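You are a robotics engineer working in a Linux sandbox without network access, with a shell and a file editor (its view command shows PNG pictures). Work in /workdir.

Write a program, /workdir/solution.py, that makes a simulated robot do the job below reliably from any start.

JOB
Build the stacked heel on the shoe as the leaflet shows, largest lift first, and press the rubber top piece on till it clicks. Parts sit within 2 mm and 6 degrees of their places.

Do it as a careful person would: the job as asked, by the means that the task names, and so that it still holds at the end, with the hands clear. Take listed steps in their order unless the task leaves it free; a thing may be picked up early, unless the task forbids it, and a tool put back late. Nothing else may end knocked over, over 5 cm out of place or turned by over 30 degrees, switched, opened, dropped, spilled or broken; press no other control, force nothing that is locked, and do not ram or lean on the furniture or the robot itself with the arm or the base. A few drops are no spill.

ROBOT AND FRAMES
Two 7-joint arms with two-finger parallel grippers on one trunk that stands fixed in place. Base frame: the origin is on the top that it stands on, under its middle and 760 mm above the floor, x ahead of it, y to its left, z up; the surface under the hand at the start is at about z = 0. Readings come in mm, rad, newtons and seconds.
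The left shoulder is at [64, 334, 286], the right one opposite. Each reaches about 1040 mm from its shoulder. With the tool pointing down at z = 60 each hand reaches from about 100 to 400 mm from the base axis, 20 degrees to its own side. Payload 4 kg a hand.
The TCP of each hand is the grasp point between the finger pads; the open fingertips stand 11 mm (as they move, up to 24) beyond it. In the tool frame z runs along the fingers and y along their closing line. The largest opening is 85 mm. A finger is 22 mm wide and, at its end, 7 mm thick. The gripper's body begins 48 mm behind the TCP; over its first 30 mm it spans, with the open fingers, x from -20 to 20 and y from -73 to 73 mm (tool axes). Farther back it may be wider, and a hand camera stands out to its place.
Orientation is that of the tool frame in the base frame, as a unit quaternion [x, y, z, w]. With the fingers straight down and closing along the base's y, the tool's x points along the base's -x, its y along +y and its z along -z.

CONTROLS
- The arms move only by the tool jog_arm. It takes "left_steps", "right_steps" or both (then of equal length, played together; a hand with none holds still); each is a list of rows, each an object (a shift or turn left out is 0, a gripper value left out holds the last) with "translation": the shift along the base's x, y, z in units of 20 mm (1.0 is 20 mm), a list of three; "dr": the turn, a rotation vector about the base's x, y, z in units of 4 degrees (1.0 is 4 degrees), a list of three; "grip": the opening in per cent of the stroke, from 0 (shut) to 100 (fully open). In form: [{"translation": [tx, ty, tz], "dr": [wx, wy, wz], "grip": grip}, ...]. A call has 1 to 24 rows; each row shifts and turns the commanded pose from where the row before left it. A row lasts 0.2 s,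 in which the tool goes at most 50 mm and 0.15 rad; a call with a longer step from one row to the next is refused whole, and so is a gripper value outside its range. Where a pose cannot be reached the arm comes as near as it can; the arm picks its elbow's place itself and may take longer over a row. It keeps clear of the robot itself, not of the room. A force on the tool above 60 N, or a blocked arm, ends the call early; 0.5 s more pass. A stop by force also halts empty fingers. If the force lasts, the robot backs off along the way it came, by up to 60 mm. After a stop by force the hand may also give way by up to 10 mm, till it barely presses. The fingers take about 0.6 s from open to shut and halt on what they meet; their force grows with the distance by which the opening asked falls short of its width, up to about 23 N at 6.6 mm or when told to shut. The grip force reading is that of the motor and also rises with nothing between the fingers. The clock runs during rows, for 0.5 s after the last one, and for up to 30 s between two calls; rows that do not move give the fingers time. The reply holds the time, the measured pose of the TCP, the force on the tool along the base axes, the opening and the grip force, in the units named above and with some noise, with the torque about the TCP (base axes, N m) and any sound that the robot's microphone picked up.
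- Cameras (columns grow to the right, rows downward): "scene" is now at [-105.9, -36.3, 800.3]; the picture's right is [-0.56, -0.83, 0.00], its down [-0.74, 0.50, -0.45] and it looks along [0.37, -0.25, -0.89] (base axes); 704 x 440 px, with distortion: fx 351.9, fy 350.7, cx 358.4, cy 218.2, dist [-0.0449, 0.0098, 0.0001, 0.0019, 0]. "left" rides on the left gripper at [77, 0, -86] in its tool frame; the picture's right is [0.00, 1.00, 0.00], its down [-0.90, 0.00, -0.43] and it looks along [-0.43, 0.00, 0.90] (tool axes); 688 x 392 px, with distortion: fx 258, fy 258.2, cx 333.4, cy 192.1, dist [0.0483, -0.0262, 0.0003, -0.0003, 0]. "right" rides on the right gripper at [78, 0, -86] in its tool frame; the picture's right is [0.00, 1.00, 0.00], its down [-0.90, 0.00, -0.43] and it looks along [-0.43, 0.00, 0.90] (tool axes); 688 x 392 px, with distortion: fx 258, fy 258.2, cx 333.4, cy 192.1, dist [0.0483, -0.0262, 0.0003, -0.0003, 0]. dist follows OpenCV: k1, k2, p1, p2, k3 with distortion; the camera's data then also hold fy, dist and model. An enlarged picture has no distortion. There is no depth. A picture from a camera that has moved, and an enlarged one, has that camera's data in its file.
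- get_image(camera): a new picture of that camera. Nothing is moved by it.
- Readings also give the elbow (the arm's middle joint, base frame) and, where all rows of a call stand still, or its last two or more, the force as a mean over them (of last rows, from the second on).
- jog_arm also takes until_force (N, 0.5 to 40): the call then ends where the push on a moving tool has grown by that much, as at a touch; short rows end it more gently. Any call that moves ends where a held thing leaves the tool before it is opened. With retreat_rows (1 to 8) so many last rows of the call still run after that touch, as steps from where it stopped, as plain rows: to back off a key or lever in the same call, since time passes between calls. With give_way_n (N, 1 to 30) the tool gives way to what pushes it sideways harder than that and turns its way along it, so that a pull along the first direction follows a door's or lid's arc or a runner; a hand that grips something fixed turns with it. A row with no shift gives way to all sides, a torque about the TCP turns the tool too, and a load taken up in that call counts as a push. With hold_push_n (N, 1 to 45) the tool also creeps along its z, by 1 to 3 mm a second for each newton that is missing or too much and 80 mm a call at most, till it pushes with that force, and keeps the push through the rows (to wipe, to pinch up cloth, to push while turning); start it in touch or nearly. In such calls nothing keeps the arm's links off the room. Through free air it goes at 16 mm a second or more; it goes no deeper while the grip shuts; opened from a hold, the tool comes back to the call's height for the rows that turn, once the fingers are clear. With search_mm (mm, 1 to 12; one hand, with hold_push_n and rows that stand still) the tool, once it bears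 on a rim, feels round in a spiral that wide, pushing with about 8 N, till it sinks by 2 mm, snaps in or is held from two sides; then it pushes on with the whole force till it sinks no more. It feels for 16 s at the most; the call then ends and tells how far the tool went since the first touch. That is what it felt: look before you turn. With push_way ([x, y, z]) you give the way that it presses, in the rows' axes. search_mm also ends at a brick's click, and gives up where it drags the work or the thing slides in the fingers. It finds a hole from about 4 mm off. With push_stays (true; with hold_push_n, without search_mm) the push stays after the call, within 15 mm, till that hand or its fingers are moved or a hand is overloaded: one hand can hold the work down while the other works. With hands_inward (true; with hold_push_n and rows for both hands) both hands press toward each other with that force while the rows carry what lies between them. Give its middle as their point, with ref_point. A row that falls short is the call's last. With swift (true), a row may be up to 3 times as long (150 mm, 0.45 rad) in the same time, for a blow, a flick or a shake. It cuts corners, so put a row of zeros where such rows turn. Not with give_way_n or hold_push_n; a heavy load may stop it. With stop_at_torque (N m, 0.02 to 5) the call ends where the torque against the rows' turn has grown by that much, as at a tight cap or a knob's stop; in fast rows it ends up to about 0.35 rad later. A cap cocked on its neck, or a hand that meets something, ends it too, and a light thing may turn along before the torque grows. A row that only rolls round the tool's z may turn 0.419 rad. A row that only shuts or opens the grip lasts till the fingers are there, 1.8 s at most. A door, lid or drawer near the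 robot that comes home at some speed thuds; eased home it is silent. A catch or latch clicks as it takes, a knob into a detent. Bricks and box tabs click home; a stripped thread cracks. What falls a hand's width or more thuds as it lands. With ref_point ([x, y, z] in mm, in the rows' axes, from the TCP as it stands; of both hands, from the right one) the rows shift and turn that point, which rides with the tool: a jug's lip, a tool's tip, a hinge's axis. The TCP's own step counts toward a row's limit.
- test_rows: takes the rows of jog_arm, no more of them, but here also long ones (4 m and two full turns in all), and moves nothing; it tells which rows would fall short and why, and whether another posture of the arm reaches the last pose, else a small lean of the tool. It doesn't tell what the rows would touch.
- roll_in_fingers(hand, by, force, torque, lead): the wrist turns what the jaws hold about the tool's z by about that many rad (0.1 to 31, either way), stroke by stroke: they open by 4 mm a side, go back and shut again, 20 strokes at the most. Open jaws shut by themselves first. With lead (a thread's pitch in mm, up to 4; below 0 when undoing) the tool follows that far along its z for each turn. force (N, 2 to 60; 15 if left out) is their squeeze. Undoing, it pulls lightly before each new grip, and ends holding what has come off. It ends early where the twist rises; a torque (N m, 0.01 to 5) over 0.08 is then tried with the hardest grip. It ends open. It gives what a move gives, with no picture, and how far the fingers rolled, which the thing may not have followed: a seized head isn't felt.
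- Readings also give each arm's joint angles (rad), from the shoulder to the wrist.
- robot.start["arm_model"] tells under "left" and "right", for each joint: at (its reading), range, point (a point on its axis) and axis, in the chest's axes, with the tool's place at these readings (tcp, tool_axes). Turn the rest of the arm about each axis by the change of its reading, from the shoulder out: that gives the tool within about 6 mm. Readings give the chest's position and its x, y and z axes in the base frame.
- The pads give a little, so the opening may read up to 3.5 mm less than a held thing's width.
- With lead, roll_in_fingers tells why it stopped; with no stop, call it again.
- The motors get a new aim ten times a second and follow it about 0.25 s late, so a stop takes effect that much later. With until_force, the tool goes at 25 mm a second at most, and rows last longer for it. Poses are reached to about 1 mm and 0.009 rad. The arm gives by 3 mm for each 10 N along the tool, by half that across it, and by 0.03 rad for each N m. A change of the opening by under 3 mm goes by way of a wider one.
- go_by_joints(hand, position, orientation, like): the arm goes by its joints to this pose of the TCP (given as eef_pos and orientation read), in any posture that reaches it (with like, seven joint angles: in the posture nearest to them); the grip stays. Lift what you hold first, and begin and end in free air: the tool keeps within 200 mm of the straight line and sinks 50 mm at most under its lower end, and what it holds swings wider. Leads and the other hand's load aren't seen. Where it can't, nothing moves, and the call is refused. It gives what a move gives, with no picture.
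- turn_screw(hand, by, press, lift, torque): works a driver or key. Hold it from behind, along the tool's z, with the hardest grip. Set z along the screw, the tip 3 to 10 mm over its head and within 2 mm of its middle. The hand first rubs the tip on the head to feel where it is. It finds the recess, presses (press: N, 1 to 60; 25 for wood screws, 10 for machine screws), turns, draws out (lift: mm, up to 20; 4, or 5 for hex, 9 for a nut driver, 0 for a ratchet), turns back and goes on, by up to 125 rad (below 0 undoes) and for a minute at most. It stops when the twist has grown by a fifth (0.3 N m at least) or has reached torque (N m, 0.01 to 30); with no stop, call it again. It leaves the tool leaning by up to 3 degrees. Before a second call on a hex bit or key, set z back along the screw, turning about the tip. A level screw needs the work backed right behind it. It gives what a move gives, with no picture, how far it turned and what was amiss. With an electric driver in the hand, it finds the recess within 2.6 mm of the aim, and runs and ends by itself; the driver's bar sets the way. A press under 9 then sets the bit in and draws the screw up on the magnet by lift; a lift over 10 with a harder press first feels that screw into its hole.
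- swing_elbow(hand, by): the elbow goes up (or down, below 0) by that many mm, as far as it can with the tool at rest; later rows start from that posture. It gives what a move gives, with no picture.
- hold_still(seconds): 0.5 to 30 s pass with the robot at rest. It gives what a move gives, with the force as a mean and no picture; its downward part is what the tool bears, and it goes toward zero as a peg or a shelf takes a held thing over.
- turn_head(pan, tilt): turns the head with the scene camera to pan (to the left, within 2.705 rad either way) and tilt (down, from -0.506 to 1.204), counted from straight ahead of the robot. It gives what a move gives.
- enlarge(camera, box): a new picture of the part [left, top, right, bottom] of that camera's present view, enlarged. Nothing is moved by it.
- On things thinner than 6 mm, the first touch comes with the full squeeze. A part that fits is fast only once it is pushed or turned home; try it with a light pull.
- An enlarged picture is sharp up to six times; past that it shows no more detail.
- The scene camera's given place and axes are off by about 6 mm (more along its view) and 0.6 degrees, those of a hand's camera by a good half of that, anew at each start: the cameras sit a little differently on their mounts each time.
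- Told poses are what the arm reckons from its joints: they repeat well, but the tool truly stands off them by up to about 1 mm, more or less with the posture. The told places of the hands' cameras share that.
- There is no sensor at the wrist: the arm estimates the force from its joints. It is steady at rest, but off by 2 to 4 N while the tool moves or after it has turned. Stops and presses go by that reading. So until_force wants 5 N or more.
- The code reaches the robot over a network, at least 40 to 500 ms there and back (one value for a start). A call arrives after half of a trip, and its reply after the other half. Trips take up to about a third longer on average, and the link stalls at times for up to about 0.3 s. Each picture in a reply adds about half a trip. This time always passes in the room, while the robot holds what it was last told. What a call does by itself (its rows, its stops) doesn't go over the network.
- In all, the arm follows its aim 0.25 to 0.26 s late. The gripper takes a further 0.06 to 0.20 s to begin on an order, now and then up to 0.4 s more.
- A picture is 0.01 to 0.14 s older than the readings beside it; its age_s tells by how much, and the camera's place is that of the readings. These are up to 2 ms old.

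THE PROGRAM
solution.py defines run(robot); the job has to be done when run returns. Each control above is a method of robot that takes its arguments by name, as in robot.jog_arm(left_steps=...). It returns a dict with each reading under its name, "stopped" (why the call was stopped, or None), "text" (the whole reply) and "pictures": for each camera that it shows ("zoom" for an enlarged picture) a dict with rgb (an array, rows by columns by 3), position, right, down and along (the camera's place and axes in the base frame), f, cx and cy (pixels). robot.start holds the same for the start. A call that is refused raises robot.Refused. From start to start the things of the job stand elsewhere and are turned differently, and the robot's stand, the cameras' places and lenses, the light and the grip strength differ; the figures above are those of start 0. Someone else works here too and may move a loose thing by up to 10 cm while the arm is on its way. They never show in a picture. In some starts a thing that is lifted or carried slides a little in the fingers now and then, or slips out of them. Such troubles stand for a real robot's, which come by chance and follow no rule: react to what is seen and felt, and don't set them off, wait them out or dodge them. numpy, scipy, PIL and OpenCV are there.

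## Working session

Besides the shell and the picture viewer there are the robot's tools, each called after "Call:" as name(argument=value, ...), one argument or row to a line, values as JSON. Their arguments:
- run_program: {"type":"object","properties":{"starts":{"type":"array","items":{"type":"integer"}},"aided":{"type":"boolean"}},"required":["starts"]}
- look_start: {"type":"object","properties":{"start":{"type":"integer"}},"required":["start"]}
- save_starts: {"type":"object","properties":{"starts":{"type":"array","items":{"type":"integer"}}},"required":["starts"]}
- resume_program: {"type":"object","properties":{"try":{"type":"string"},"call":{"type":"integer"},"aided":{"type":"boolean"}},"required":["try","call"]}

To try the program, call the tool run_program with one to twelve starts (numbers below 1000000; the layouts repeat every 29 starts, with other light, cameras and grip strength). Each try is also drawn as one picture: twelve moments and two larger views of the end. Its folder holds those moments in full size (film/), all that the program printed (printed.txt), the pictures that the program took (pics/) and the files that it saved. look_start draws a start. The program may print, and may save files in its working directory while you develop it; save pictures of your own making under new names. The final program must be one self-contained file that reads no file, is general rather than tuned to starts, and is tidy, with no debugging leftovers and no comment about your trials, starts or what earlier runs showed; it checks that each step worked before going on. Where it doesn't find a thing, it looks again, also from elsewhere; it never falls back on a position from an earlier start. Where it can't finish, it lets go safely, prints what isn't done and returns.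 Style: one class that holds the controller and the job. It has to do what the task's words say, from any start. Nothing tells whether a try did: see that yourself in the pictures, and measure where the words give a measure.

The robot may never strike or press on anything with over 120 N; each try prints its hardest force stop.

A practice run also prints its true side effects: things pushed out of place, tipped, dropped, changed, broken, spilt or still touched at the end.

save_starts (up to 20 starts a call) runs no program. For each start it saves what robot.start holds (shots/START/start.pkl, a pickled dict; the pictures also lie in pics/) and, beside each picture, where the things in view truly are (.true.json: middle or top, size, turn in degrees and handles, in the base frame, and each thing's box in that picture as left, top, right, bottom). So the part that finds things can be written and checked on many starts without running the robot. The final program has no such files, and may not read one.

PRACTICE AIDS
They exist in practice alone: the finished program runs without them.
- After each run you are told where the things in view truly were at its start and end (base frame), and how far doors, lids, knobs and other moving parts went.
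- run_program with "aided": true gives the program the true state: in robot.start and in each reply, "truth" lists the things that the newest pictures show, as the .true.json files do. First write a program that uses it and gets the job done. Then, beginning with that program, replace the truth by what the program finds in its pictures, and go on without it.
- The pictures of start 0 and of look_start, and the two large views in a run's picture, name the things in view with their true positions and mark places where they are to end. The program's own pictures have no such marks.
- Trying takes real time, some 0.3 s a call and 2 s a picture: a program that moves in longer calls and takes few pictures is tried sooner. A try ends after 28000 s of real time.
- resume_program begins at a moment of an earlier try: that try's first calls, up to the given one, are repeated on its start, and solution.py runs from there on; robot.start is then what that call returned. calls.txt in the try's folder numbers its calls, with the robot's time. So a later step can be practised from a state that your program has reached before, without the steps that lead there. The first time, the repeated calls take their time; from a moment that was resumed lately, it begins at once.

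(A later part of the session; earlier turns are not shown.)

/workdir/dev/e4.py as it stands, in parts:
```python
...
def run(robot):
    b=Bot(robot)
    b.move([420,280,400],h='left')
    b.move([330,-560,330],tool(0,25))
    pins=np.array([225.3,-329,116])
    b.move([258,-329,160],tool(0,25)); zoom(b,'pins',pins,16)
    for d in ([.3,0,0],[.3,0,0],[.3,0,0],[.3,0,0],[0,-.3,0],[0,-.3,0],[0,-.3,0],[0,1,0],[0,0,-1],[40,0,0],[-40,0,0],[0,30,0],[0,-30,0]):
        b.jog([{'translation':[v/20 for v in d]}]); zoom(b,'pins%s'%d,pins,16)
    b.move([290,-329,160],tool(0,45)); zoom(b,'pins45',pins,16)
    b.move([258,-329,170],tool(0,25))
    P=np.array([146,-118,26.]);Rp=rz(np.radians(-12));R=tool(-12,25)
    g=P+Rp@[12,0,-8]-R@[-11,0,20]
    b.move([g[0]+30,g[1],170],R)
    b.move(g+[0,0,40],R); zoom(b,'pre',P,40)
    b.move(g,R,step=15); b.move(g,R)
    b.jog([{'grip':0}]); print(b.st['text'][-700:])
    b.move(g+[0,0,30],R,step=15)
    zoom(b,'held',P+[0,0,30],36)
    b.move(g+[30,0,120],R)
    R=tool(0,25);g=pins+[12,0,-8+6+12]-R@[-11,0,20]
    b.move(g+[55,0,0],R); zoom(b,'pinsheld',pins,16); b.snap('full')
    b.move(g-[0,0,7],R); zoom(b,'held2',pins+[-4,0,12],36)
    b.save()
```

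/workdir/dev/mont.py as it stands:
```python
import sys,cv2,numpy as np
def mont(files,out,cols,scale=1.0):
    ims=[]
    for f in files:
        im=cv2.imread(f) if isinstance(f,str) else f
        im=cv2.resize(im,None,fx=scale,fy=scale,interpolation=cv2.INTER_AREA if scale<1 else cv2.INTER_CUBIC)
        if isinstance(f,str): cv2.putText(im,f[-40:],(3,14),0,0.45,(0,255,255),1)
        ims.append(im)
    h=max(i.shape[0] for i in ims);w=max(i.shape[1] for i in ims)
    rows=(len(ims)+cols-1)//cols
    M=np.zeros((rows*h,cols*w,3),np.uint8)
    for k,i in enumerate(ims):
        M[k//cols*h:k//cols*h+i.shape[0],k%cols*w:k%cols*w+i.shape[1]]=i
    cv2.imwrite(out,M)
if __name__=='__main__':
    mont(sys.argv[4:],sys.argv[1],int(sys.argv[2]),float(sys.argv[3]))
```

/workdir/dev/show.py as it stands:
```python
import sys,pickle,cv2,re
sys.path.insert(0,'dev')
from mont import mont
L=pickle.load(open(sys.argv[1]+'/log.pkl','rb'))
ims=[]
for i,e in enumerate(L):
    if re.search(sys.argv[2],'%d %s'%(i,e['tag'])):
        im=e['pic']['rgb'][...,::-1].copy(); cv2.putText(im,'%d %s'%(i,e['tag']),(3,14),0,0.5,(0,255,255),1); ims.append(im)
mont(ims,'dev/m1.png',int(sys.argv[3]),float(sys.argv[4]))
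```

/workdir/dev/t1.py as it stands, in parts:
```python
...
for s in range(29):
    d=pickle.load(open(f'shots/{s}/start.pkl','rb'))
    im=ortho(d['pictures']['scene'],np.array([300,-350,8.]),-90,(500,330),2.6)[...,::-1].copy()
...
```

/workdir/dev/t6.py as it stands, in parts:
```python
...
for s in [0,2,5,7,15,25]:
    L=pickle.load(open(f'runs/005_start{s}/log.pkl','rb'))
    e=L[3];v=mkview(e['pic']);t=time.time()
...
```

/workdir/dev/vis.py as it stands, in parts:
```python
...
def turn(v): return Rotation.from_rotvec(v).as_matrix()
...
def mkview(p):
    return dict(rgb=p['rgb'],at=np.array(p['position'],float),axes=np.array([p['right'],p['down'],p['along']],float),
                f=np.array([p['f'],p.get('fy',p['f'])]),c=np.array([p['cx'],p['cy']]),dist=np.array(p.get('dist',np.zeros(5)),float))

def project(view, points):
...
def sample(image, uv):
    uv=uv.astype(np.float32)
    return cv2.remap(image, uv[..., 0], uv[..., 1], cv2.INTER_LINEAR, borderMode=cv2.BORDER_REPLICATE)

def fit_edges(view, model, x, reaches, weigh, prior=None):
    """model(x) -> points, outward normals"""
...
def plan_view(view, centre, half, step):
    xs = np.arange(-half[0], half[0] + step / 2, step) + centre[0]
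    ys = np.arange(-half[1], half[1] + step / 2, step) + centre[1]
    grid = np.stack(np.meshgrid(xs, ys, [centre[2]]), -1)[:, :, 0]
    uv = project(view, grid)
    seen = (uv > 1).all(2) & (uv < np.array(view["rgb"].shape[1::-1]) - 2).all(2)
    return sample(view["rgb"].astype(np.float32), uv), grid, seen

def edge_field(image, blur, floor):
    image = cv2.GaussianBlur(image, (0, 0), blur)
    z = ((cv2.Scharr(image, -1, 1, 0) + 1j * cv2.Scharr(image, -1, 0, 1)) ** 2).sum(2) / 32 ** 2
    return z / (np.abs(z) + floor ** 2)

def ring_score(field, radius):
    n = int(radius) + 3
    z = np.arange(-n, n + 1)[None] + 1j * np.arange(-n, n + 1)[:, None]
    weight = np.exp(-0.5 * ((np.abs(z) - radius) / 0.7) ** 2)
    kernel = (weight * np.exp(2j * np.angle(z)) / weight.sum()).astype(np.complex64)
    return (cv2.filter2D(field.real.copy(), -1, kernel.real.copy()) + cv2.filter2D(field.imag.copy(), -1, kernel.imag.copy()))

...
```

Call:
run_program(
  starts=[0],
  aided=true,
)

```text
start 0: the program ran to its end; ended at 48 s after 47 calls; force stops 0; side effects: heel lift1 is still touched; picture: runs/007_start0/film.png
truly, at the start (base frame, mm): large brown heel lift middle [146.0, -118.0, 23.0], turned -102.0 degrees; large beige heel lift middle [140.0, -604.0, 23.0], turned -115.0 degrees; large red heel lift middle [166.0, -30.0, 23.0], turned -102.0 degrees; small brown heel lift middle [217.0, -442.0, 23.0], turned -115.0 degrees; small beige heel lift middle [131.0, -206.0, 23.0], turned -102.0 degrees; small red heel lift middle [181.0, -524.0, 23.0], turned -115.0 degrees; rubber top piece middle [326.0, -499.0, 24.0], turned -87.0 degrees; leaflet middle [423.0, -57.0, 133.0], turned -98.0 degrees; lift board middle [179.0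, -523.0, 10.0], turned -115.0 degrees; lift board middle [149.0, -118.0, 10.0], turned -102.0 degrees
truly, at the end (base frame, mm): large brown heel lift middle [225.0, -329.0, 125.0], turned -90.0 degrees; large beige heel lift middle [140.0, -604.0, 23.0], turned -115.0 degrees; large red heel lift middle [166.0, -30.0, 23.0], turned -102.0 degrees; small brown heel lift middle [217.0, -442.0, 23.0], turned -115.0 degrees; small beige heel lift middle [131.0, -206.0, 23.0], turned -102.0 degrees; small red heel lift middle [181.0, -524.0, 23.0], turned -115.0 degrees; rubber top piece middle [326.0, -499.0, 24.0], turned -87.0 degrees; top piece block middle [325.0, -499.0, 10.0], turned -87.0 degrees; lift board middle [179.0, -523.0, 10.0], turned -115.0 degrees; lift board middle [149.0, -118.0, 10.0], turned -102.0 degrees; leaflet middle [423.0, -57.0, 133.0], turned -98.0 degrees; felt pad middle [315.0, 385.0, 24.0], turned -90.0 degrees; thumb nut middle [280.0, 300.0, 8.0], turned -90.0 degrees; tension spring middle [245.0, 385.0, 33.0], turned -90.0 degrees; tension disc middle [315.0, 455.0, 24.0], turned -90.0 degrees; peg board middle [280.0, 420.0, 14.0], turned -90.0 degrees
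-1.3, 0.4] w 85.2
move [ 330 -560  330] err [-0.5 -0.5 -0.4] [-0.2  -0.04  0.16] q [-0.339, 0.375, 0.276, 1.419, 0.15, 1.717, -2.532] F [-0.2, 0.1, 0.4] w 85.2
move [ 258 -329  160] err [0.7 0.4 0.8] [ 0.22 -0.04 -0.05] q [0.159, 0.316, 0.201, 2.149, -0.051, 1.119, -3.061] F [-0.1, -0.5, 1.0] w 85.2
move [ 290 -329  160] err [-0.1  0.3  0.2] [-0.24 -0.08 -0.27] q [0.316, 0.67, 0.475, 1.836, -0.159, 1.485, -2.883] F [-1.5, 0.4, 1.1] w 85.2
move [ 258 -329  170] err [-0.6 -0.6 -0.7] [ 0.07 -0.04  0.34] q [0.483, 0.325, 0.609, 2.152, -0.134, 1.159, -2.913] F [-1.2, -0.8, 0.4] w 85.2
move [ 186.3 -120.2  170. ] err [0.15 0.88 0.5 ] [-0.22 -0.12 -0.07] q [1.621, 0.649, 1.478, 2.204, -0.737, 1.461, -3.063] F [-0.4, -1.1, 2.0] w 85.2
move [ 156.3 -120.2   80.8] err [-0.15 -1.22  0.03] [-0.07  0.23 -0.1 ] q [1.553, 0.913, 1.379, 2.384, -1.004, 1.396, -2.773] F [-0.6, -0.7, 2.4] w 85.2
move [ 156.3 -120.2   40.8] err [-0.15  0.68  0.13] [ 0.26 -0.06 -0.05] q [1.492, 1.012, 1.267, 2.407, -1.14, 1.358, -2.677] F [-1.8, -1.2, 0.7] w 85.2
move [ 156.3 -120.2   40.8] err [ 0.65 -0.02  0.03] [-0.18  0.21 -0.06] q [1.491, 1.014, 1.265, 2.402, -1.134, 1.36, -2.686] F [-1.6, 0.5, 0.5] w 85.2
orque: [0.32, 0.3, 0.0]
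left_width: 85.2
left_grip_force: 0.1
left_joint angles: [0.094, 0.12, -0.047, 1.433, 0.005, 1.588, 3.0]
left_elbow: [111.1, 331.0, 704.0]
right_eef_pos: [156.8, -120.4, 40.7]
right_orientation: [0.103, 0.971, 0.021, -0.217]
right_contact_force: [-1.6, 0.3, 0.7]
right_mean force: [-1.7, 0.56, 0.81]
right_ft_torque: [0.0, -0.29, 0.17]
right_width: 56.8
right_grip_force: 22.7
right_joint angles: [1.491, 1.014, 1.265, 2.402, -1.134, 1.36, -2.684]
right_elbow: [98.9, 29.0, 503.0]
right joints allow a turn about the tool's z of: [0.524, -6.283]
chest position: [0.2, -0.1, 285.7]
chest axes: [[1.0, 0.0, 0.0], [0.0, 1.0, 0.0], [0.0, 0.0, 1.0]]
head pan, tilt: [-0.592, 1.107]
move [ 156.3 -120.2   70.8] err [-0.95  0.18  0.13] [ 0.26 -0.28  0.05] q [1.541, 0.925, 1.346, 2.398, -1.042, 1.37, -2.749] F [-0.5, 0.2, -1.1] w 56.8
move [ 186.3 -120.2  160.8] err [ 0.85 -0.32 -0.17] [-0.21 -0.01 -0.07] q [1.614, 0.81, 1.599, 2.218, -0.798, 1.583, -2.902] F [-0.8, -0.4, -0.2] w 56.8
move [ 290.8 -329.   148.8] err [-0.28 -0.4  -0.57] [-0.22 -0.04  0.05] q [0.881, 0.791, 1.395, 2.091, -0.539, 1.365, -2.297] F [-3.0, 0.8, 0.5] w 56.8
move [ 235.8 -329.   141.8] err [0.32 0.7  0.73] [ 0.   -0.04  0.  ] q [0.962, 0.733, 1.461, 2.264, -0.508, 1.262, -2.257] F [0.9, -0.7, 0.4] w 56.8
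```

```bash
cd /workdir; python3 dev/show.py runs/007_start0 '(pins|pins45|pre|held|held2|full)$' 3 0.8
```

```text
(no output)
```

View /workdir/dev/m1.png

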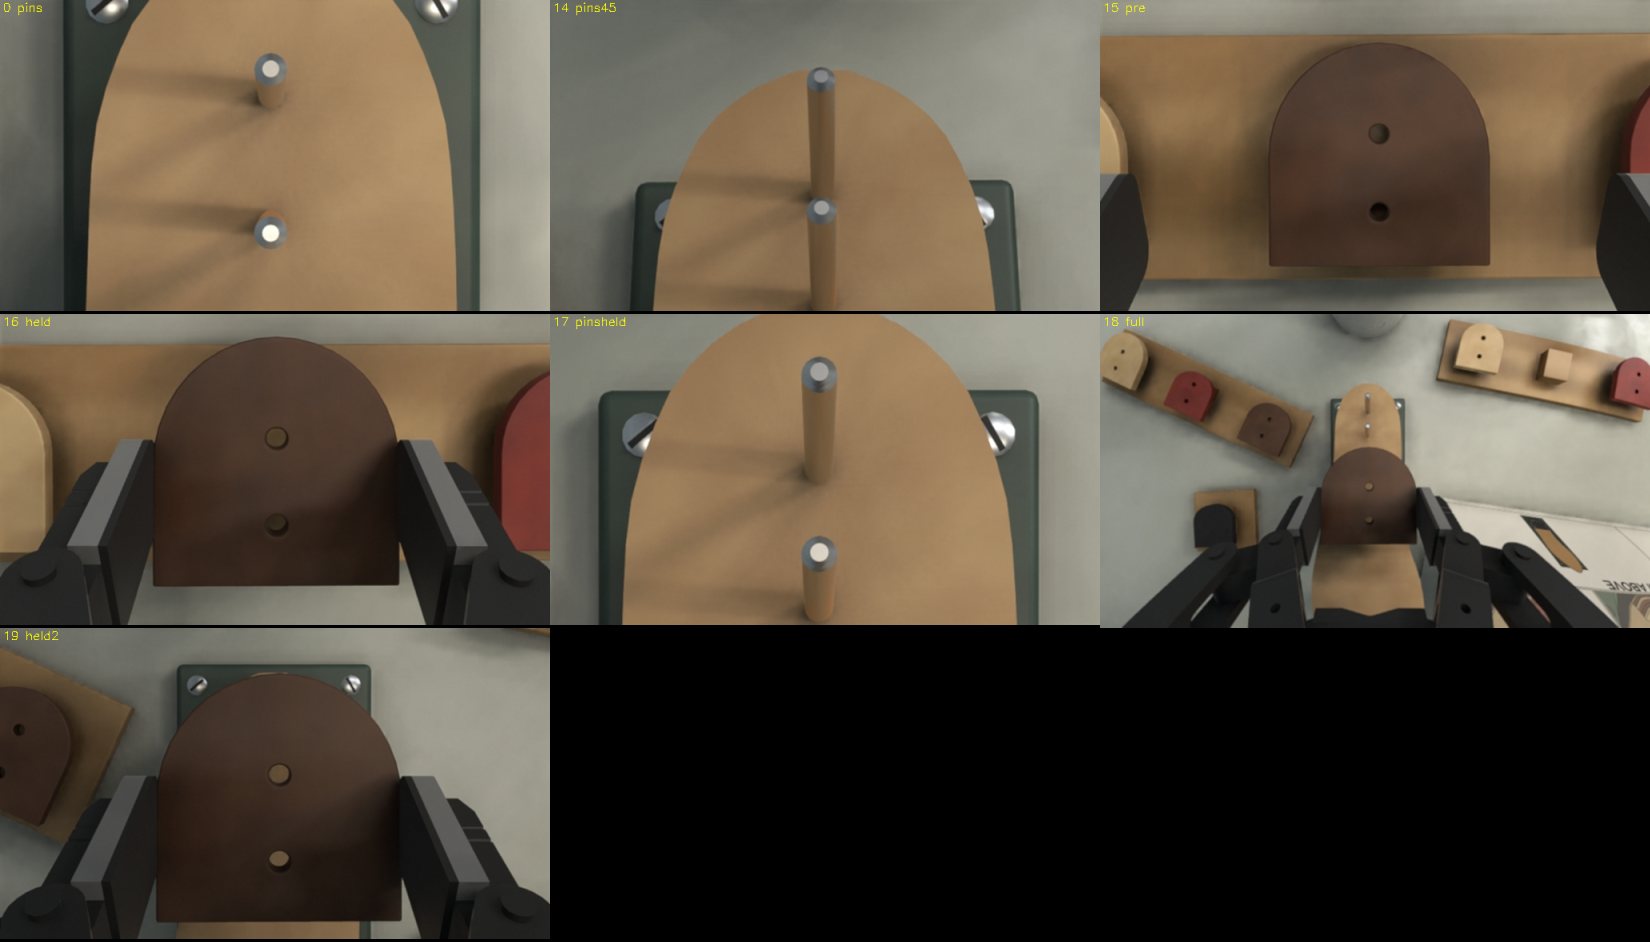

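```bash
cd /workdir; cat > dev/t7.py <<'E'
import sys,pickle,time;sys.path.insert(0,'dev')
from vis import *
from scipy.optimize import minimize
np.set_printoptions(precision=2,suppress=True,linewidth=200)
L=pickle.load(open('runs/007_start0/log.pkl','rb'))
def view(e):
    v=mkview(e['pic']);R=Rotation.from_quat(e['st']['right_orientation']).as_matrix();v['at']=v['at']-R@[5.37,1.15,-1.55];return v
def tip(v,c,h=1.4,r1=1.05,r2=2.,free=False):
    st=.1
    S=0
    for r,dz in((r1,0),(r2,-h)):
        im,grid,seen=plan_view(v,c+[0,0,dz],(6,6),st);S=S+ring_score(edge_field(im,1,4),r/st)
    i,j=np.unravel_index(S.argmax(),S.shape);x=grid[i,j][:2]
    F=edge_field(v['rgb'].astype(np.float32),1.2,8);F=np.dstack([F.real,F.imag]).astype(np.float32)
    a=np.exp(1j*np.arange(48)*np.pi/24)
    def sc(x):
        q=list(x[2:]) or (h,r1,r2);s=0
        for r,dz in((q[1],0),(q[2],-q[0])):
            P=np.c_[x[0]+r*a.real,x[1]+r*a.imag,0*a.real+c[2]+dz];uv=project(v,P);t=(np.roll(uv,1,0)-np.roll(uv,-1,0))@[1,1j];t/=abs(t)
            s+=((sample(F,uv[None])[0]@[1,1j])*np.conj(t)**2).real.mean()
        return s
    x=np.r_[x,h,r1,r2] if free else x
    r=minimize(sc,x,method='Nelder-Mead',options=dict(initial_simplex=x+np.r_[np.zeros((1,len(x))),np.eye(len(x))*.1],xatol=.003,fatol=1e-4))
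    if free: print('shape',r.x[2:],r.fun)
    return np.r_[r.x[:2],c[2]],-r.fun/2
for e in L:
    if not e['tag'].startswith('pins'):continue
    v=view(e);(a,sa),(b,sb)=[tip(v,np.array([225.3+d,-329,116])) for d in(-10,10)]
    k=20/np.linalg.norm(a-b);m=v['at']+((a+b)/2-v['at'])*k
    print('%-18s'%e['tag'],e['st']['right_eef_pos'],e['pic']['position'],e['pic']['along']*1000,((a+b)/2)[:2],m,np.degrees(np.arctan2(*(b-a)[1::-1])).round(2),round(sa,2),round(sb,2))
    if e['tag'] in('pins45','pinsheld'): [tip(v,np.array([225.3+d,-329,116]),free=True) for d in(-10,10)]
for i,c in((15,[146,-118,26,0,0,-.21]),(16,[146,-118,56,0,0,-.21]),(19,[225,-329,128,0,0,0])):
    v=view(L[i])
    def model(x):
        w,l,a,hx,hr,hs=57,*x[6:]
        t=np.linspace(.5*np.pi,1.5*np.pi,90);m=24-l+a;side=np.linspace(-2,22,25);br=np.linspace(-26,26,50);h=np.exp(1j*np.arange(24)*np.pi/12)
        P=np.r_[m+a*np.cos(t)+.5j*w*np.sin(t),side+.5j*w,side-.5j*w,24+1j*br,hx+hs+hr*h,hx-hs+hr*h];N=np.r_[np.exp(1j*t),0*side+1j,0*side-1j,0*br+1,-h,-h]
        R=turn(x[3:6]);f=lambda z:np.c_[z.real,z.imag,0*z.real]@R.T
        return f(P)+x[:3],f(N),f(N*1j)
    x,r=fit_edges(v,model,c+[57.5,28.5,0,2.7,10],(3,2,1,.5,.4),lambda a,b:1)
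    print(x[:3],np.degrees(x[3:6]),x[6:],np.mean(abs(r)<.15));print(r[:90:4])
E
python3 dev/t7.py
```

```text
pins               [258.7, -328.6, 160.8] [ 224.9 -328.9  271.4] [    7.5     4.  -1000. ] [ 224.08 -329.51] [ 224.21 -329.52  119.73] -0.06 0.8 0.79
pins[0.3, 0, 0]    [259.5, -328.5, 160.5] [ 225.9 -328.6  271.6] [    7.2     3.8 -1000. ] [ 224.2  -329.26] [ 224.36 -329.28  120.01] -0.08 0.79 0.78
pins[0.3, 0, 0]    [259.5, -328.5, 160.6] [ 225.9 -328.6  271.7] [    7.5     3.9 -1000. ] [ 224.23 -329.23] [ 224.38 -329.25  120.03] -0.03 0.79 0.78
pins[0.3, 0, 0]    [259.5, -328.5, 160.6] [ 226.  -328.6  271.7] [    7.5     3.9 -1000. ] [ 224.33 -329.25] [ 224.48 -329.27  120.04] -0.07 0.78 0.78
pins[0.3, 0, 0]    [260.5, -329.3, 160.6] [ 226.7 -329.5  271.6] [    7.3     3.6 -1000. ] [ 224.04 -329.55] [ 224.22 -329.58  119.97] -0.05 0.8 0.79
pins[0, -0.3, 0]   [260.4, -329.2, 160.5] [ 226.7 -329.5  271.6] [    7.4     3.6 -1000. ] [ 224.12 -329.63] [ 224.29 -329.65  119.77] -0.06 0.81 0.79
pins[0, -0.3, 0]   [260.4, -329.2, 160.5] [ 226.7 -329.5  271.6] [    7.4     3.6 -1000. ] [ 224.12 -329.62] [ 224.29 -329.64  119.76] -0.08 0.79 0.77
pins[0, -0.3, 0]   [260.4, -329.2, 160.5] [ 226.7 -329.5  271.6] [    7.4     3.6 -1000. ] [ 224.11 -329.62] [ 224.28 -329.64  119.78] -0.06 0.79 0.78
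pins[0, 1, 0]      [260.4, -329.2, 160.5] [ 226.7 -329.5  271.6] [    7.4     3.6 -1000. ] [ 224.11 -329.63] [ 224.28 -329.65  119.74] -0.07 0.79 0.78
pins[0, 0, -1]     [261.2, -328.6, 159.5] [ 227.3 -328.5  270.5] [    7.5     3.9 -1000. ] [ 224.16 -329.44] [ 224.35 -329.45  119.95] -0.04 0.79 0.77
pins[40, 0, 0]     [300.1, -328.5, 160.2] [ 266.2 -328.4  270.7] [    6.4     3.8 -1000. ] [ 222.98 -329.28] [ 224.18 -329.29  119.82] -0.04 0.69 0.76
pins[-40, 0, 0]    [259.9, -328.0, 159.1] [ 226.4 -328.5  270.2] [   8.5    4.  -999.9] [ 224.23 -329.4 ] [ 224.39 -329.4   119.8 ] -0.05 0.79 0.79
pins[0, 30, 0]     [260.7, -298.3, 159.0] [ 227.  -298.3  270. ] [    7.2     3.4 -1000. ] [ 224.13 -330.08] [ 224.3  -329.34  119.65] -0.05 0.68 0.72
pins[0, -30, 0]    [260.2, -328.8, 159.3] [ 226.2 -329.1  270.6] [    7.6     4.6 -1000. ] [ 224.18 -329.45] [ 224.34 -329.47  119.93] 0.0 0.77 0.77
pins45             [289.9, -328.7, 160.2] [ 295.7 -328.1  276.3] [-333.    -0.6 -942.9] [ 222.03 -329.13] [ 224.26 -329.14  120.53] -0.13 0.61 0.69
shape [1.02 0.99 2.07] -1.3917211320000007
shape [1.1  1.02 2.06] -1.4195940252648003
pinsheld           [290.5, -329.4, 148.2] [ 256.8 -329.   259.5] [    4.7     0.6 -1000. ] [ 223.34 -329.05] [ 224.38 -329.08  119.88] -0.05 0.76 0.77
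shape [1.11 1.01 2.06] -1.5914232703334061
shape [1.27 1.04 2.06] -1.5869788195175563
[ 143.46 -118.32   38.03] [ 23.65  -2.25 -12.07] [52.58 29.46  1.08  1.51  9.66] 0.6092436974789915
[ 0.04  0.01 -0.08 -0.08  0.02  0.21   nan -0.32  0.02 -0.14 -0.15  0.06 -0.24  0.07  0.09 -0.14 -0.07 -0.01 -0.09   nan  0.42  0.21  0.  ]
[ 148.59 -118.13   54.53] [ -1.06  -2.15 -12.12] [57.88 28.87 -0.6   2.11  9.69] 0.8991596638655462
[ 0.07 -0.04 -0.09 -0.05 -0.   -0.   -0.    0.    0.    0.   -0.04 -0.04  0.01  0.05  0.05  0.05  0.05  0.04  0.04 -0.01 -0.   -0.05 -0.09]
[ 228.75 -328.26  125.66] [ 0.02 -3.49  0.24] [60.35 32.04 -3.34  2.82 11.73] 0.6890756302521008
[-0.   -0.31 -0.26 -0.07  0.13 -0.38 -0.33  0.12  0.02 -0.29 -0.19  0.11 -0.09 -0.19  0.16 -0.14 -0.19  0.32 -0.28  0.27  0.08 -0.06 -0.06]
```

```bash
cd /workdir; cat > dev/main.py <<'E'
"""Builds a stacked heel: six lifts go onto the shoe's two pins, then the top piece is pressed on.

The right hand does the work and its camera does the measuring. Lengths are in mm. A pose is a
pair (place, axes). A part's frame lies on its top face between the two holes, with x toward its
straight edge; the heel's frame lies between the tips of the pins, with x toward the toe.
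"""
from collections import namedtuple

import cv2
import numpy as np
from scipy.ndimage import gaussian_filter1d, maximum_filter
from scipy.optimize import least_squares
from scipy.spatial.transform import Rotation

Part = namedtuple("Part", "name colour width length thick")
Grasp = namedtuple("Grasp", "side lean")
View = namedtuple("View", "rgb place axes focal centre dist")

# The parts in the leaflet's order.
PARTS = (
    Part("large brown lift", "brown", 57.0, 57.5, 6.0),
    Part("large beige lift", "beige", 54.4, 55.5, 6.0),
    Part("large red lift", "red", 51.8, 53.5, 6.0),
    Part("small brown lift", "brown", 49.2, 51.5, 6.0),
    Part("small beige lift", "beige", 46.6, 49.5, 6.0),
    Part("small red lift", "red", 44.0, 47.5, 6.0),
    Part("rubber top piece", "black", 41.4, 45.5, 7.0),
)
TOP_PIECE = PARTS[-1]
BREAST = 24.0        # from between the holes to a part's straight edge
PIN_GAP = 20.0
PIN_LENGTH = 41.0
SEAT_HEIGHT = 79.0   # first guess of the heel seat's height; the pins are measured
SHELF_HEIGHT = 26.0  # first guess of the height of a part's top face on its board

# The sole's edge: x, y of the left side, y of the right side, height over the heel seat.
SOLE = np.array([
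    [-35.5, 3, -3, 0], [-33, 11, -11, 0], [-28.5, 18, -18, 0], [-19, 24.5, -24.5, 0],
    [-9, 27.5, -27.5, 0], [1, 29, -28.5, 0], [21, 29.5, -29, 0], [40, 28.5, -30.5, 3],
    [60, 26.5, -32, 13], [80, 27.5, -34.5, 24], [100, 32, -37, 35], [119, 37, -37.5, 41],
    [139, 38, -36, 42], [159, 36, -30.5, 41], [178, 29.5, -20.5, 38], [188, 22.5, -13, 37],
])

UP = np.array([0.0, 0.0, 1.0])
POINT_DOWN = np.diag([-1.0, 1.0, -1.0])
STROKE = 85.0
PAD_HALF = 11.0
VIEW_LEAN = 25.0       # degrees of lean at which the hand's camera looks straight down
TRAVEL_HEIGHT = 215.0  # of the TCP, with the hand empty
LEFT_REST = (420.0, 280.0, 400.0)
LOOKOUTS = ((310, -400, 330), (430, -560, 330), (240, -640, 330), (270, -230, 330))


class Trouble(Exception):
    """The job cannot go on."""


class Retry(Exception):
    """The present try at a part has failed; another may work."""


# ---------------------------------------------------------------- geometry

def turn(vector):
    return Rotation.from_rotvec(vector).as_matrix()


def turn_between(start, end):
    return Rotation.from_matrix(end @ start.T).as_rotvec()


def yaw_of(axes):
    return np.arctan2(axes[1, 0], axes[0, 0])


def slant_of(axes):
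    return np.degrees(np.arccos(min(axes[2, 2], 1.0)))


def compose(outer, inner):
    return outer[0] + outer[1] @ inner[0], outer[1] @ inner[1]


def invert(pose):
    return -pose[1].T @ pose[0], pose[1].T


def shifted(pose, by):
    return pose[0] + by, pose[1]


def at_height(pose, height):
    return shifted(pose, (height - pose[0][2]) * UP)


def tool_axes(side, lean):
    """The tool pointing down, its wrist leaning toward the heading `side`, camera uppermost."""
    return turn(np.radians(side) * UP) @ turn([0, np.radians(lean), 0]) @ POINT_DOWN


def fingertip(opening):
    """How far the fingertips stand beyond the TCP; they swing on links 57 mm long."""
    return np.sqrt(57.15 ** 2 - (opening / 2 - 5) ** 2) - 32.1


def lift_3d(flat):
    return np.stack([flat.real, flat.imag, np.zeros(flat.shape)], -1)


def outline(width, length, step):
    """Points and outward normals, as complex numbers, round a part."""
    radius = width / 2
    middle = BREAST - length + radius
    arc = np.exp(1j * np.linspace(0.5 * np.pi, 1.5 * np.pi, int(np.pi * radius / step)))
    side = np.arange(middle + step, BREAST - 1.5, step)
    front = np.arange(1.5 - radius, radius - 1.5, step)
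    points = np.r_[middle + radius * arc, side + 1j * radius, side - 1j * radius, BREAST + 1j * front]
    return points, np.r_[arc, 0 * side + 1j, 0 * side - 1j, 0 * front + 1]


def finger_outline(opening):
    """Points, outward normals and tangents of the fingertips as their camera sees them."""
    tip, bend = fingertip(opening), 4.0
    flat = PAD_HALF - bend
    rows = []
    for sign in (1, -1):
        y = sign * opening / 2
        rows += [[-PAD_HALF, y, z, -1, 0, 0, 0, 0, 1] for z in np.arange(tip - 25, tip - bend)]
        rows += [[x, y, tip, 0, 0, 1, 1, 0, 0] for x in np.linspace(-flat, flat, 16)]
        rows += [[flat + 0.82 * bend, y + sign * d, tip - 0.43 * bend, 0.82, 0, 0.57, 0, 1, 0]
                 for d in np.linspace(1, 5.5, 16)]
    return np.hsplit(np.array(rows), 3)


def hand_points(opening):
    """Points on the hull of the fingers, hand, camera and wrist, in the tool frame."""
    tip, gap = fingertip(opening), opening / 2
    slices = [(tip, 11, gap, gap + 7), (tip - 12, 11, gap, gap + 12), (tip - 25, 11, gap, gap + 16),
              (tip - 42, 16, gap - 5, gap + 24), (-48, 20, 0, gap + 31), (-78, 32, 0, gap + 31),
              (-100, 38, 0, 55)] + [(z, 40, 0, 40) for z in range(-125, -360, -25)]
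    points = [[x, sign * y, z] for z, half, inner, outer in slices for x in (-half, 0, half)
              for y in np.linspace(inner, outer, 4) for sign in (1, -1)]
    points += [[x, y, z] for x in (58, 104) for y in (-24, 0, 24) for z in (-78, -120)]
    return np.array(points, float)


def gap_to_boxes(points, boxes):
    """Least distance from the points to boxes (pose, low corner, high corner); below 0 inside."""
    gaps = []
    for (place, axes), low, high in boxes:
        local = (points - place) @ axes
        out = np.maximum(low - local, local - high)
        gaps.append((np.linalg.norm(np.maximum(out, 0), axis=1) + np.minimum(out.max(1), 0)).min())
    return min(gaps)


# ---------------------------------------------------------------- pictures

def project(view, points):
    local = (np.asarray(points, float) - view.place) @ view.axes
    x, y = local[..., 0] / local[..., 2], local[..., 1] / local[..., 2]
    k1, k2, p1, p2, k3 = view.dist
    r = np.minimum(x * x + y * y, 3.0)
    gain = 1 + r * (k1 + r * (k2 + r * k3))
    return np.stack([x * gain + 2 * p1 * x * y + p2 * (r + 2 * x * x),
                     y * gain + 2 * p2 * x * y + p1 * (r + 2 * y * y)], -1) * view.focal + view.centre


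def in_picture(view, pixels):
    return (pixels > 1).all(-1) & (pixels < np.array(view.rgb.shape[1::-1]) - 2).all(-1)


def sample(image, pixels):
    pixels = pixels.astype(np.float32)
    return cv2.remap(image, pixels[..., 0], pixels[..., 1], cv2.INTER_LINEAR,
                     borderMode=cv2.BORDER_REPLICATE)


def cells(image, flat):
    """The image's values at places given as column + 1j * row."""
    return image[np.clip(np.rint(flat.imag).astype(int), 0, image.shape[0] - 1),
                 np.clip(np.rint(flat.real).astype(int), 0, image.shape[1] - 1)]


def plan_view(view, centre, half, step):
    """The picture as a map of a level plane: colours, edge directions and the first cell's place.

    An edge is a complex number with twice the angle of its normal, near 1 in size if distinct.
    """
    xs, ys = (np.arange(-h, h + step / 2, step) for h in half)
    grid = lift_3d(xs[None] + 1j * ys[:, None]) + centre
    pixels = project(view, grid)
    image = sample(view.rgb, pixels)
    soft = cv2.GaussianBlur(np.sqrt(image + 10), (0, 0), 0.9)
    edges = ((cv2.Scharr(soft, -1, 1, 0) + 1j * cv2.Scharr(soft, -1, 0, 1)) ** 2).sum(2) / 32 ** 2
    return image, edges / (np.abs(edges) + 0.17 ** 2) * in_picture(view, pixels), grid[0, 0]


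def ring_score(edges, radius):
    """For each cell, how much of a circle round it is traced by edges."""
    span = np.arange(-int(radius) - 3, int(radius) + 4)
    flat = span[None] + 1j * span[:, None]
    weight = np.exp(-0.5 * ((np.abs(flat) - radius) / 0.7) ** 2)
    kernel = (weight * np.exp(2j * np.angle(flat)) / weight.sum()).astype(np.complex64)
    return (cv2.filter2D(edges.real.copy(), -1, kernel.real.copy())
            + cv2.filter2D(edges.imag.copy(), -1, kernel.imag.copy()))


def peaks(score, least, most):
    rows, columns = np.nonzero((score == maximum_filter(score, 9)) & (score > least))
    order = np.argsort(-score[rows, columns])[:most]
    return columns[order] + 1j * rows[order]


def nudges(reach):
    span = np.arange(-reach, reach + 1)
    return (span[None] + 1j * span[:, None]).ravel()


def name_colour(rgb, white):
    red, green, blue = (rgb + 1) / white
    if red > 1.62 * green:
        return "red"
    if red < 1.14 * blue:
        return "black" if green < 0.5 and red > 0.8 * green else None
    return "brown" if red / green > green / blue else "beige"


def find_shapes(view, centre, half, white, step=1.0):
    """Things shaped like a part, best first, as (score, colour, width, pose)."""
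    image, edges, corner = plan_view(view, centre, half, step)
    widths = np.arange(35, 64, 2 * step)
    rings = np.dstack([ring_score(edges, width / 2 / step) for width in widths])
    spins = np.exp(1j * np.radians(np.arange(0, 360, 3)))[:, None]
    found = []
    for peak in peaks(rings.max(2), 0.28, int(12 + half[0] * half[1] / 2000)):
        nearest = cells(rings, peak).argmax()
        for width in widths[max(nearest - 1, 0):nearest + 2]:
            length = np.polyval([1 / 1.3, 13.65], width)
            points, normals = outline(width, length, 2.5)
            middle = BREAST - length + width / 2
            centres = peak + nudges(2)
            traced = cells(edges, (points - middle) / step * spins + centres[:, None, None])
            score = (traced * np.conj(normals * spins) ** 2).real.mean(2)
            i, j = np.unravel_index(score.argmax(), score.shape)
            origin = centres[i] - middle / step * spins[j, 0]
            face = cells(image, np.outer([0.6, 0.7, 0.8], points).ravel() / step * spins[j] + origin)
            rgb = np.median(face, 0)
            merit = score[i, j] - np.abs(face - rgb).mean() / rgb.mean()
            if merit > 0.45 and name_colour(rgb, white):
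                pose = corner + lift_3d(origin * step), turn(np.angle(spins[j, 0]) * UP)
                found.append((merit, name_colour(rgb, white), width, pose))
    found.sort(key=lambda shape: -shape[0])
    return [shape for i, shape in enumerate(found)
            if all(np.linalg.norm(shape[3][0] - other[3][0]) > 20 for other in found[:i])]


def find_heel(view, centre, half, white):
    """The heel's rough pose from the outline of the sole, or None."""
    image, edges, corner = plan_view(view, [*centre[:2], SEAT_HEIGHT], half, 1.5)
    rim = np.r_[SOLE[::-1, 0] + 1j * SOLE[::-1, 1], SOLE[:, 0] + 1j * SOLE[:, 2]]
    along = np.arange(0, len(rim) - 1, 0.4)
    points = np.interp(along, np.arange(len(rim)), rim)
    rise = np.interp(along, np.arange(len(rim)), np.r_[SOLE[::-1, 3], SOLE[:, 3]])
    eye = complex(*(view.place - corner)[:2]) / 1.5
    swell = (view.place[2] - SEAT_HEIGHT) / (view.place[2] - SEAT_HEIGHT - rise)
    spins = np.exp(1j * np.radians(np.arange(0, 360, 1.5)))[:, None]
    tan = image[..., 0] / white[0] > 1.25 * image[..., 2] / white[2]
    best, heel = 0.55, None
    for peak in peaks(ring_score(edges, 27 / 1.5) * tan, 0.15, 30):
        origins = (peak + nudges(2))[:, None, None] + 8.5 / 1.5 * spins
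        seen = eye + (origins + points / 1.5 * spins - eye) * swell
        tangents = np.gradient(seen, axis=2)
        score = -(cells(edges, seen) * np.conj(tangents / np.abs(tangents)) ** 2).real.mean(2)
        score *= cells(tan, (seen + seen[..., ::-1]) / 2).mean(2) > 0.6
        i, j = np.unravel_index(score.argmax(), score.shape)
        if score[i, j] > best:
            best = score[i, j]
            heel = corner + lift_3d(origins[i, j, 0] * 1.5) + PIN_LENGTH * UP, turn(np.angle(spins[j, 0]) * UP)
    return heel


def find_pins(view, heel, reach):
    """The heel's exact pose from the pins' tips (cones with a flat end), or None."""
    step, tips = 0.1, []
    for sign in (-1, 1):
        guess = heel[0] + sign * PIN_GAP / 2 * heel[1][:, 0]
        image, edges, corner = plan_view(view, guess, [reach + 3] * 2, step)
        shoulder = plan_view(view, guess - 1.2 * UP, [reach + 3] * 2, step)[1]
        score = (ring_score(edges, 1.02 / step) + ring_score(shoulder, 2.05 / step)) / 2
        tips.append([(cells(score, peak), corner + lift_3d(peak * step)) for peak in peaks(score, 0.25, 5)])
    best, found = 0.8, None
    for rear_score, rear in tips[0]:
        for front_score, front in tips[1]:
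            line = front - rear
            place = view.place + ((rear + front) / 2 - view.place) * PIN_GAP / np.linalg.norm(line)
            axes = turn(np.arctan2(line[1], line[0]) * UP)
            twist = np.degrees(np.linalg.norm(turn_between(heel[1], axes)))
            if rear_score + front_score > best and abs(place[2] - heel[0][2]) < reach and twist < reach:
                best, found = rear_score + front_score, (place, axes)
    return found


def fit_outline(view, model, spread, reaches, weigh):
    """Moves a model's outline onto the picture's edges; gives its values and the share that fits.

    model(values) gives points, outward normals and tangents; spread is how far each value may be
    from 0; weigh(inside, outside) tells from the colours beside an edge whether it can be the one.
    """
    image = cv2.GaussianBlur(view.rgb, (0, 0), 1.0)
    spread = np.array(spread, float)
    values, random, step, beside = np.zeros(len(spread)), np.random.default_rng(0), 0.05, 14
    prior = np.diag((0.15 / spread) ** 2)
    for reach in reaches:
        points, normals, tangents = model(values)
        pixels = project(view, points)
        across = (project(view, points + 0.1 * tangents) - pixels) @ [[0, -1], [1, 0]]
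        across *= np.sign(((project(view, points + 0.1 * normals) - pixels) * across).sum(1))[:, None]
        scale = view.focal[0] / ((points - view.place) @ view.axes[:, 2])
        across *= (scale / (np.linalg.norm(across, axis=1) + 1e-9))[:, None]
        slope = np.stack([((project(view, model(values + 1e-4 * unit)[0]) - pixels) * across).sum(1)
                          for unit in np.eye(len(values))], 1) / (1e-4 * scale[:, None] ** 2)

        count = int(reach / step)
        offsets = np.arange(-count - beside, count + beside + 1) * step
        colours = sample(image, pixels[:, None] + across[:, None] * offsets[:, None])
        change = np.linalg.norm(gaussian_filter1d(np.sqrt(colours + 10), 2.5, axis=1, order=1), axis=2)
        change, offsets = change[:, beside:-beside] / (step * scale[:, None]), offsets[beside:-beside]
        merit = change ** 2 / (change ** 2 + 0.2 ** 2) * in_picture(view, pixels)[:, None]
        merit *= weigh(colours[:, :-2 * beside], colours[:, 2 * beside:])

        each = np.arange(len(points))
        drawn = random.integers(len(points), size=(800, len(values) + 1))
        a, b = slope[drawn], offsets[merit.argmax(1)][drawn]
        trials = np.linalg.solve(a.transpose(0, 2, 1) @ a + prior,
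                                 (np.einsum("nij,ni->nj", a, b) - prior @ values)[..., None])[..., 0]
        trials[0] = 0
        hits = np.clip(np.rint(trials @ slope.T / step).astype(int) + count, 0, 2 * count)
        move = trials[merit[each, hits].sum(1).argmax()]
        for _ in range(6):
            hit = (change * (np.abs(offsets - (slope @ move)[:, None]) < 0.5)).argmax(1)
            miss = offsets[hit] - slope @ move
            weighted = slope.T * merit[each, hit] * np.maximum(1 - (miss / 0.5) ** 2, 0) ** 2
            move = np.linalg.solve(weighted @ slope + prior, weighted @ offsets[hit] - prior @ values)
        values = values + move
    return values, np.mean((np.abs(miss) < 0.35) & (merit[each, hit] > 0.15))


def fit_part(view, part, guess, spread, reach, hidden=None):
    """A part's exact pose near a guess, and the share of its outline that fits.

    spread is in the part's axes: three shifts in mm and three turns in degrees.
    """
    points, normals = (lift_3d(flat) for flat in outline(part.width, part.length, 1.0))
    face = sample(view.rgb, project(view, 0.6 * points @ guess[1].T + guess[0])[None])[0]
    colour = np.log(np.median(face, 0) + 12)
    if hidden is not None:
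        shown = ~hidden(points @ guess[1].T + guess[0])
        points, normals = points[shown], normals[shown]
    eye = (view.place - guess[0]) @ guess[1]
    points[((eye - points) * normals).sum(1) > 0, 2] = -part.thick

    def pose_at(values):
        return compose(guess, (values[:3], turn(np.radians(values[3:]))))

    def model(values):
        place, axes = pose_at(values)
        return points @ axes.T + place, normals @ axes.T, np.cross(UP, normals) @ axes.T

    def same_colour(inside, _outside):
        off = np.log(inside + 12) - colour
        shade = off.mean(2)
        return np.exp(-0.5 * ((shade / 0.5) ** 2 + ((off - shade[..., None]) ** 2).sum(2) / 0.13 ** 2))

    values, share = fit_outline(view, model, spread, (reach, reach / 2, 1.0), same_colour)
    return pose_at(values), share


# ---------------------------------------------------------------- the robot and its job

class HeelBuilder:
    def __init__(self, robot):
        self.robot = robot
        self.state = robot.start
        self.aim = self.tool()       # the pose that the arm was last told
        self.mounts = []             # the camera's told pose in the tool frame, once a picture
        self.mount_error = np.zeros(3), np.eye(3)
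        self.lens = self.view_of(robot.start["pictures"]["right"])
        self.white = None            # the table's colour
        self.heel = None
        self.places = {}             # the pose at which each loose part was last seen
        self.stack = 0.0             # the height of what is on the pins

        model = robot.start["arm_model"]["right"]
        chest = np.array(robot.start["chest position"]), np.array(robot.start["chest axes"]).T
        self.joint_zero, self.joint_range = np.array(model["at"]), np.array(model["range"])
        self.joint_points = np.array(model["point"]) @ chest[1].T + chest[0]
        self.joint_axes = np.array(model["axis"]) @ chest[1].T
        self.tool_zero = compose(chest, (np.array(model["tcp"]), np.array(model["tool_axes"]).T))

    # ------------------------------------------------------------ moving

    def tool(self, hand="right"):
        return (np.array(self.state[hand + "_eef_pos"], float),
                Rotation.from_quat(self.state[hand + "_orientation"]).as_matrix())

    @staticmethod
    def rows_through(poses, step, swing=0.12):
        rows = []
        for start, end in zip(poses, poses[1:]):
            shift, twist = end[0] - start[0], turn_between(start[1], end[1])
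            count = int(max(np.linalg.norm(shift) / step, np.linalg.norm(twist) / swing)) + 1
            rows += [{"translation": (shift / count / 20).tolist(),
                      "dr": (np.degrees(twist) / count / 4).tolist()}] * count
        return rows

    def move(self, *poses, step=35.0, **limits):
        """Goes straight through the poses; tells whether the hand came to the last one."""
        rows = self.rows_through((self.aim,) + poses, step)
        for first in range(0, len(rows), 24):
            self.state = self.robot.jog_arm(right_steps=rows[first:first + 24], **limits)
            if self.state["stopped"]:
                break
        return self.arrived(poses[-1])

    def arrived(self, goal):
        """The arm rests a little off its aim, so a reading only nudges what is known of the aim."""
        place, axes = self.tool()
        miss, twist = place - goal[0], turn_between(goal[1], axes)
        off = max(np.linalg.norm(miss), 120 * np.linalg.norm(twist))
        trust = 1.0 if self.state["stopped"] or off > 2.5 else 0.25
        self.aim = goal[0] + trust * miss, turn(trust * twist) @ goal[1]
        return not self.state["stopped"] and off < 5

    def travel(self, *poses, step=35.0):
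        if not self.move(*poses, step=step):
            raise Retry(f"the hand fell short ({self.state['stopped'] or 'out of reach'})")

    def rise(self, height=TRAVEL_HEIGHT):
        if self.aim[0][2] < height - 1:
            self.move(at_height(self.aim, height))

    def swing_to(self, pose, joints=None):
        """Takes the empty hand, well above the work, to a pose in a chosen posture."""
        if joints is None:
            joints = self.posture_for([pose])[1]
        if joints is None:
            raise Retry("a pose is out of reach")
        self.rise()
        try:
            self.state = self.robot.go_by_joints(
                hand="right", position=pose[0].tolist(), like=joints.tolist(),
                orientation=Rotation.from_matrix(pose[1]).as_quat().tolist())
        except self.robot.Refused as refusal:
            raise Retry(f"no way to a pose ({refusal})")
        if not self.arrived(pose):
            raise Retry(f"the hand fell short ({self.state['stopped']})")

    def grip(self, opening):
        percent = float(np.clip(100 * opening / STROKE, 0, 100))
        self.state = self.robot.jog_arm(right_steps=[{"grip": percent}])

    def holds(self, width):
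        return abs(self.state["right_width"] - width) < 3.5 and self.state["right_grip_force"] > 5

    def park_left_hand(self):
        start = self.tool("left")
        rows = self.rows_through([start, shifted(start, [-15, 0, 25]), (np.array(LEFT_REST), start[1])], 40)
        self.state = self.robot.jog_arm(left_steps=rows[:24])

    # ------------------------------------------------------------ planning

    def arm_at(self, joints):
        """The tool's pose at these joint angles, and each joint's point and axis."""
        link, points, axes = (np.zeros(3), np.eye(3)), [], []
        turns = turn(self.joint_axes * (joints - self.joint_zero)[:, None])
        for point, axis, bend in zip(self.joint_points, self.joint_axes, turns):
            points.append(link[0] + link[1] @ point)
            axes.append(link[1] @ axis)
            link = compose(link, (point - bend @ point, bend))
        return compose(link, self.tool_zero), np.array(points), np.array(axes)

    def wrist_from_shoulder(self, pose):
        wrist = (self.joint_points[5] - self.tool_zero[0]) @ self.tool_zero[1]
        return pose[0] + pose[1] @ wrist - self.joint_points[1]

    def solve_arm(self, pose, seed):
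        """Joint angles near the seed, clear of their ends and with the elbow high, or None."""
        upright = np.array([0, 0, 3.0, 0, 0, 0, 0])

        def miss(joints):
            place, axes = self.arm_at(joints)[0]
            return np.r_[place - pose[0], 300 * turn_between(pose[1], axes), upright @ joints]

        def slope(joints):
            (place, _), points, axes = self.arm_at(joints)
            return np.vstack([np.cross(axes, place - points).T, 300 * axes.T, upright])

        margin = np.array([0.1, 0.1, 0.1, 0.04, 0.1, 0.06, 0.12])
        low, high = self.joint_range[:, 0] + margin, self.joint_range[:, 1] - margin
        fit = least_squares(miss, np.clip(seed, low + 0.01, high - 0.01), slope, (low, high), max_nfev=40)
        return fit.x if np.linalg.norm(fit.fun[:6]) < 1.5 else None

    def posture_for(self, poses):
        """The least swing of the elbow that takes the arm through the poses, and its first posture.

        The wrist's roll ends just where the camera faces the shoulder, so both its sides are tried.
        """
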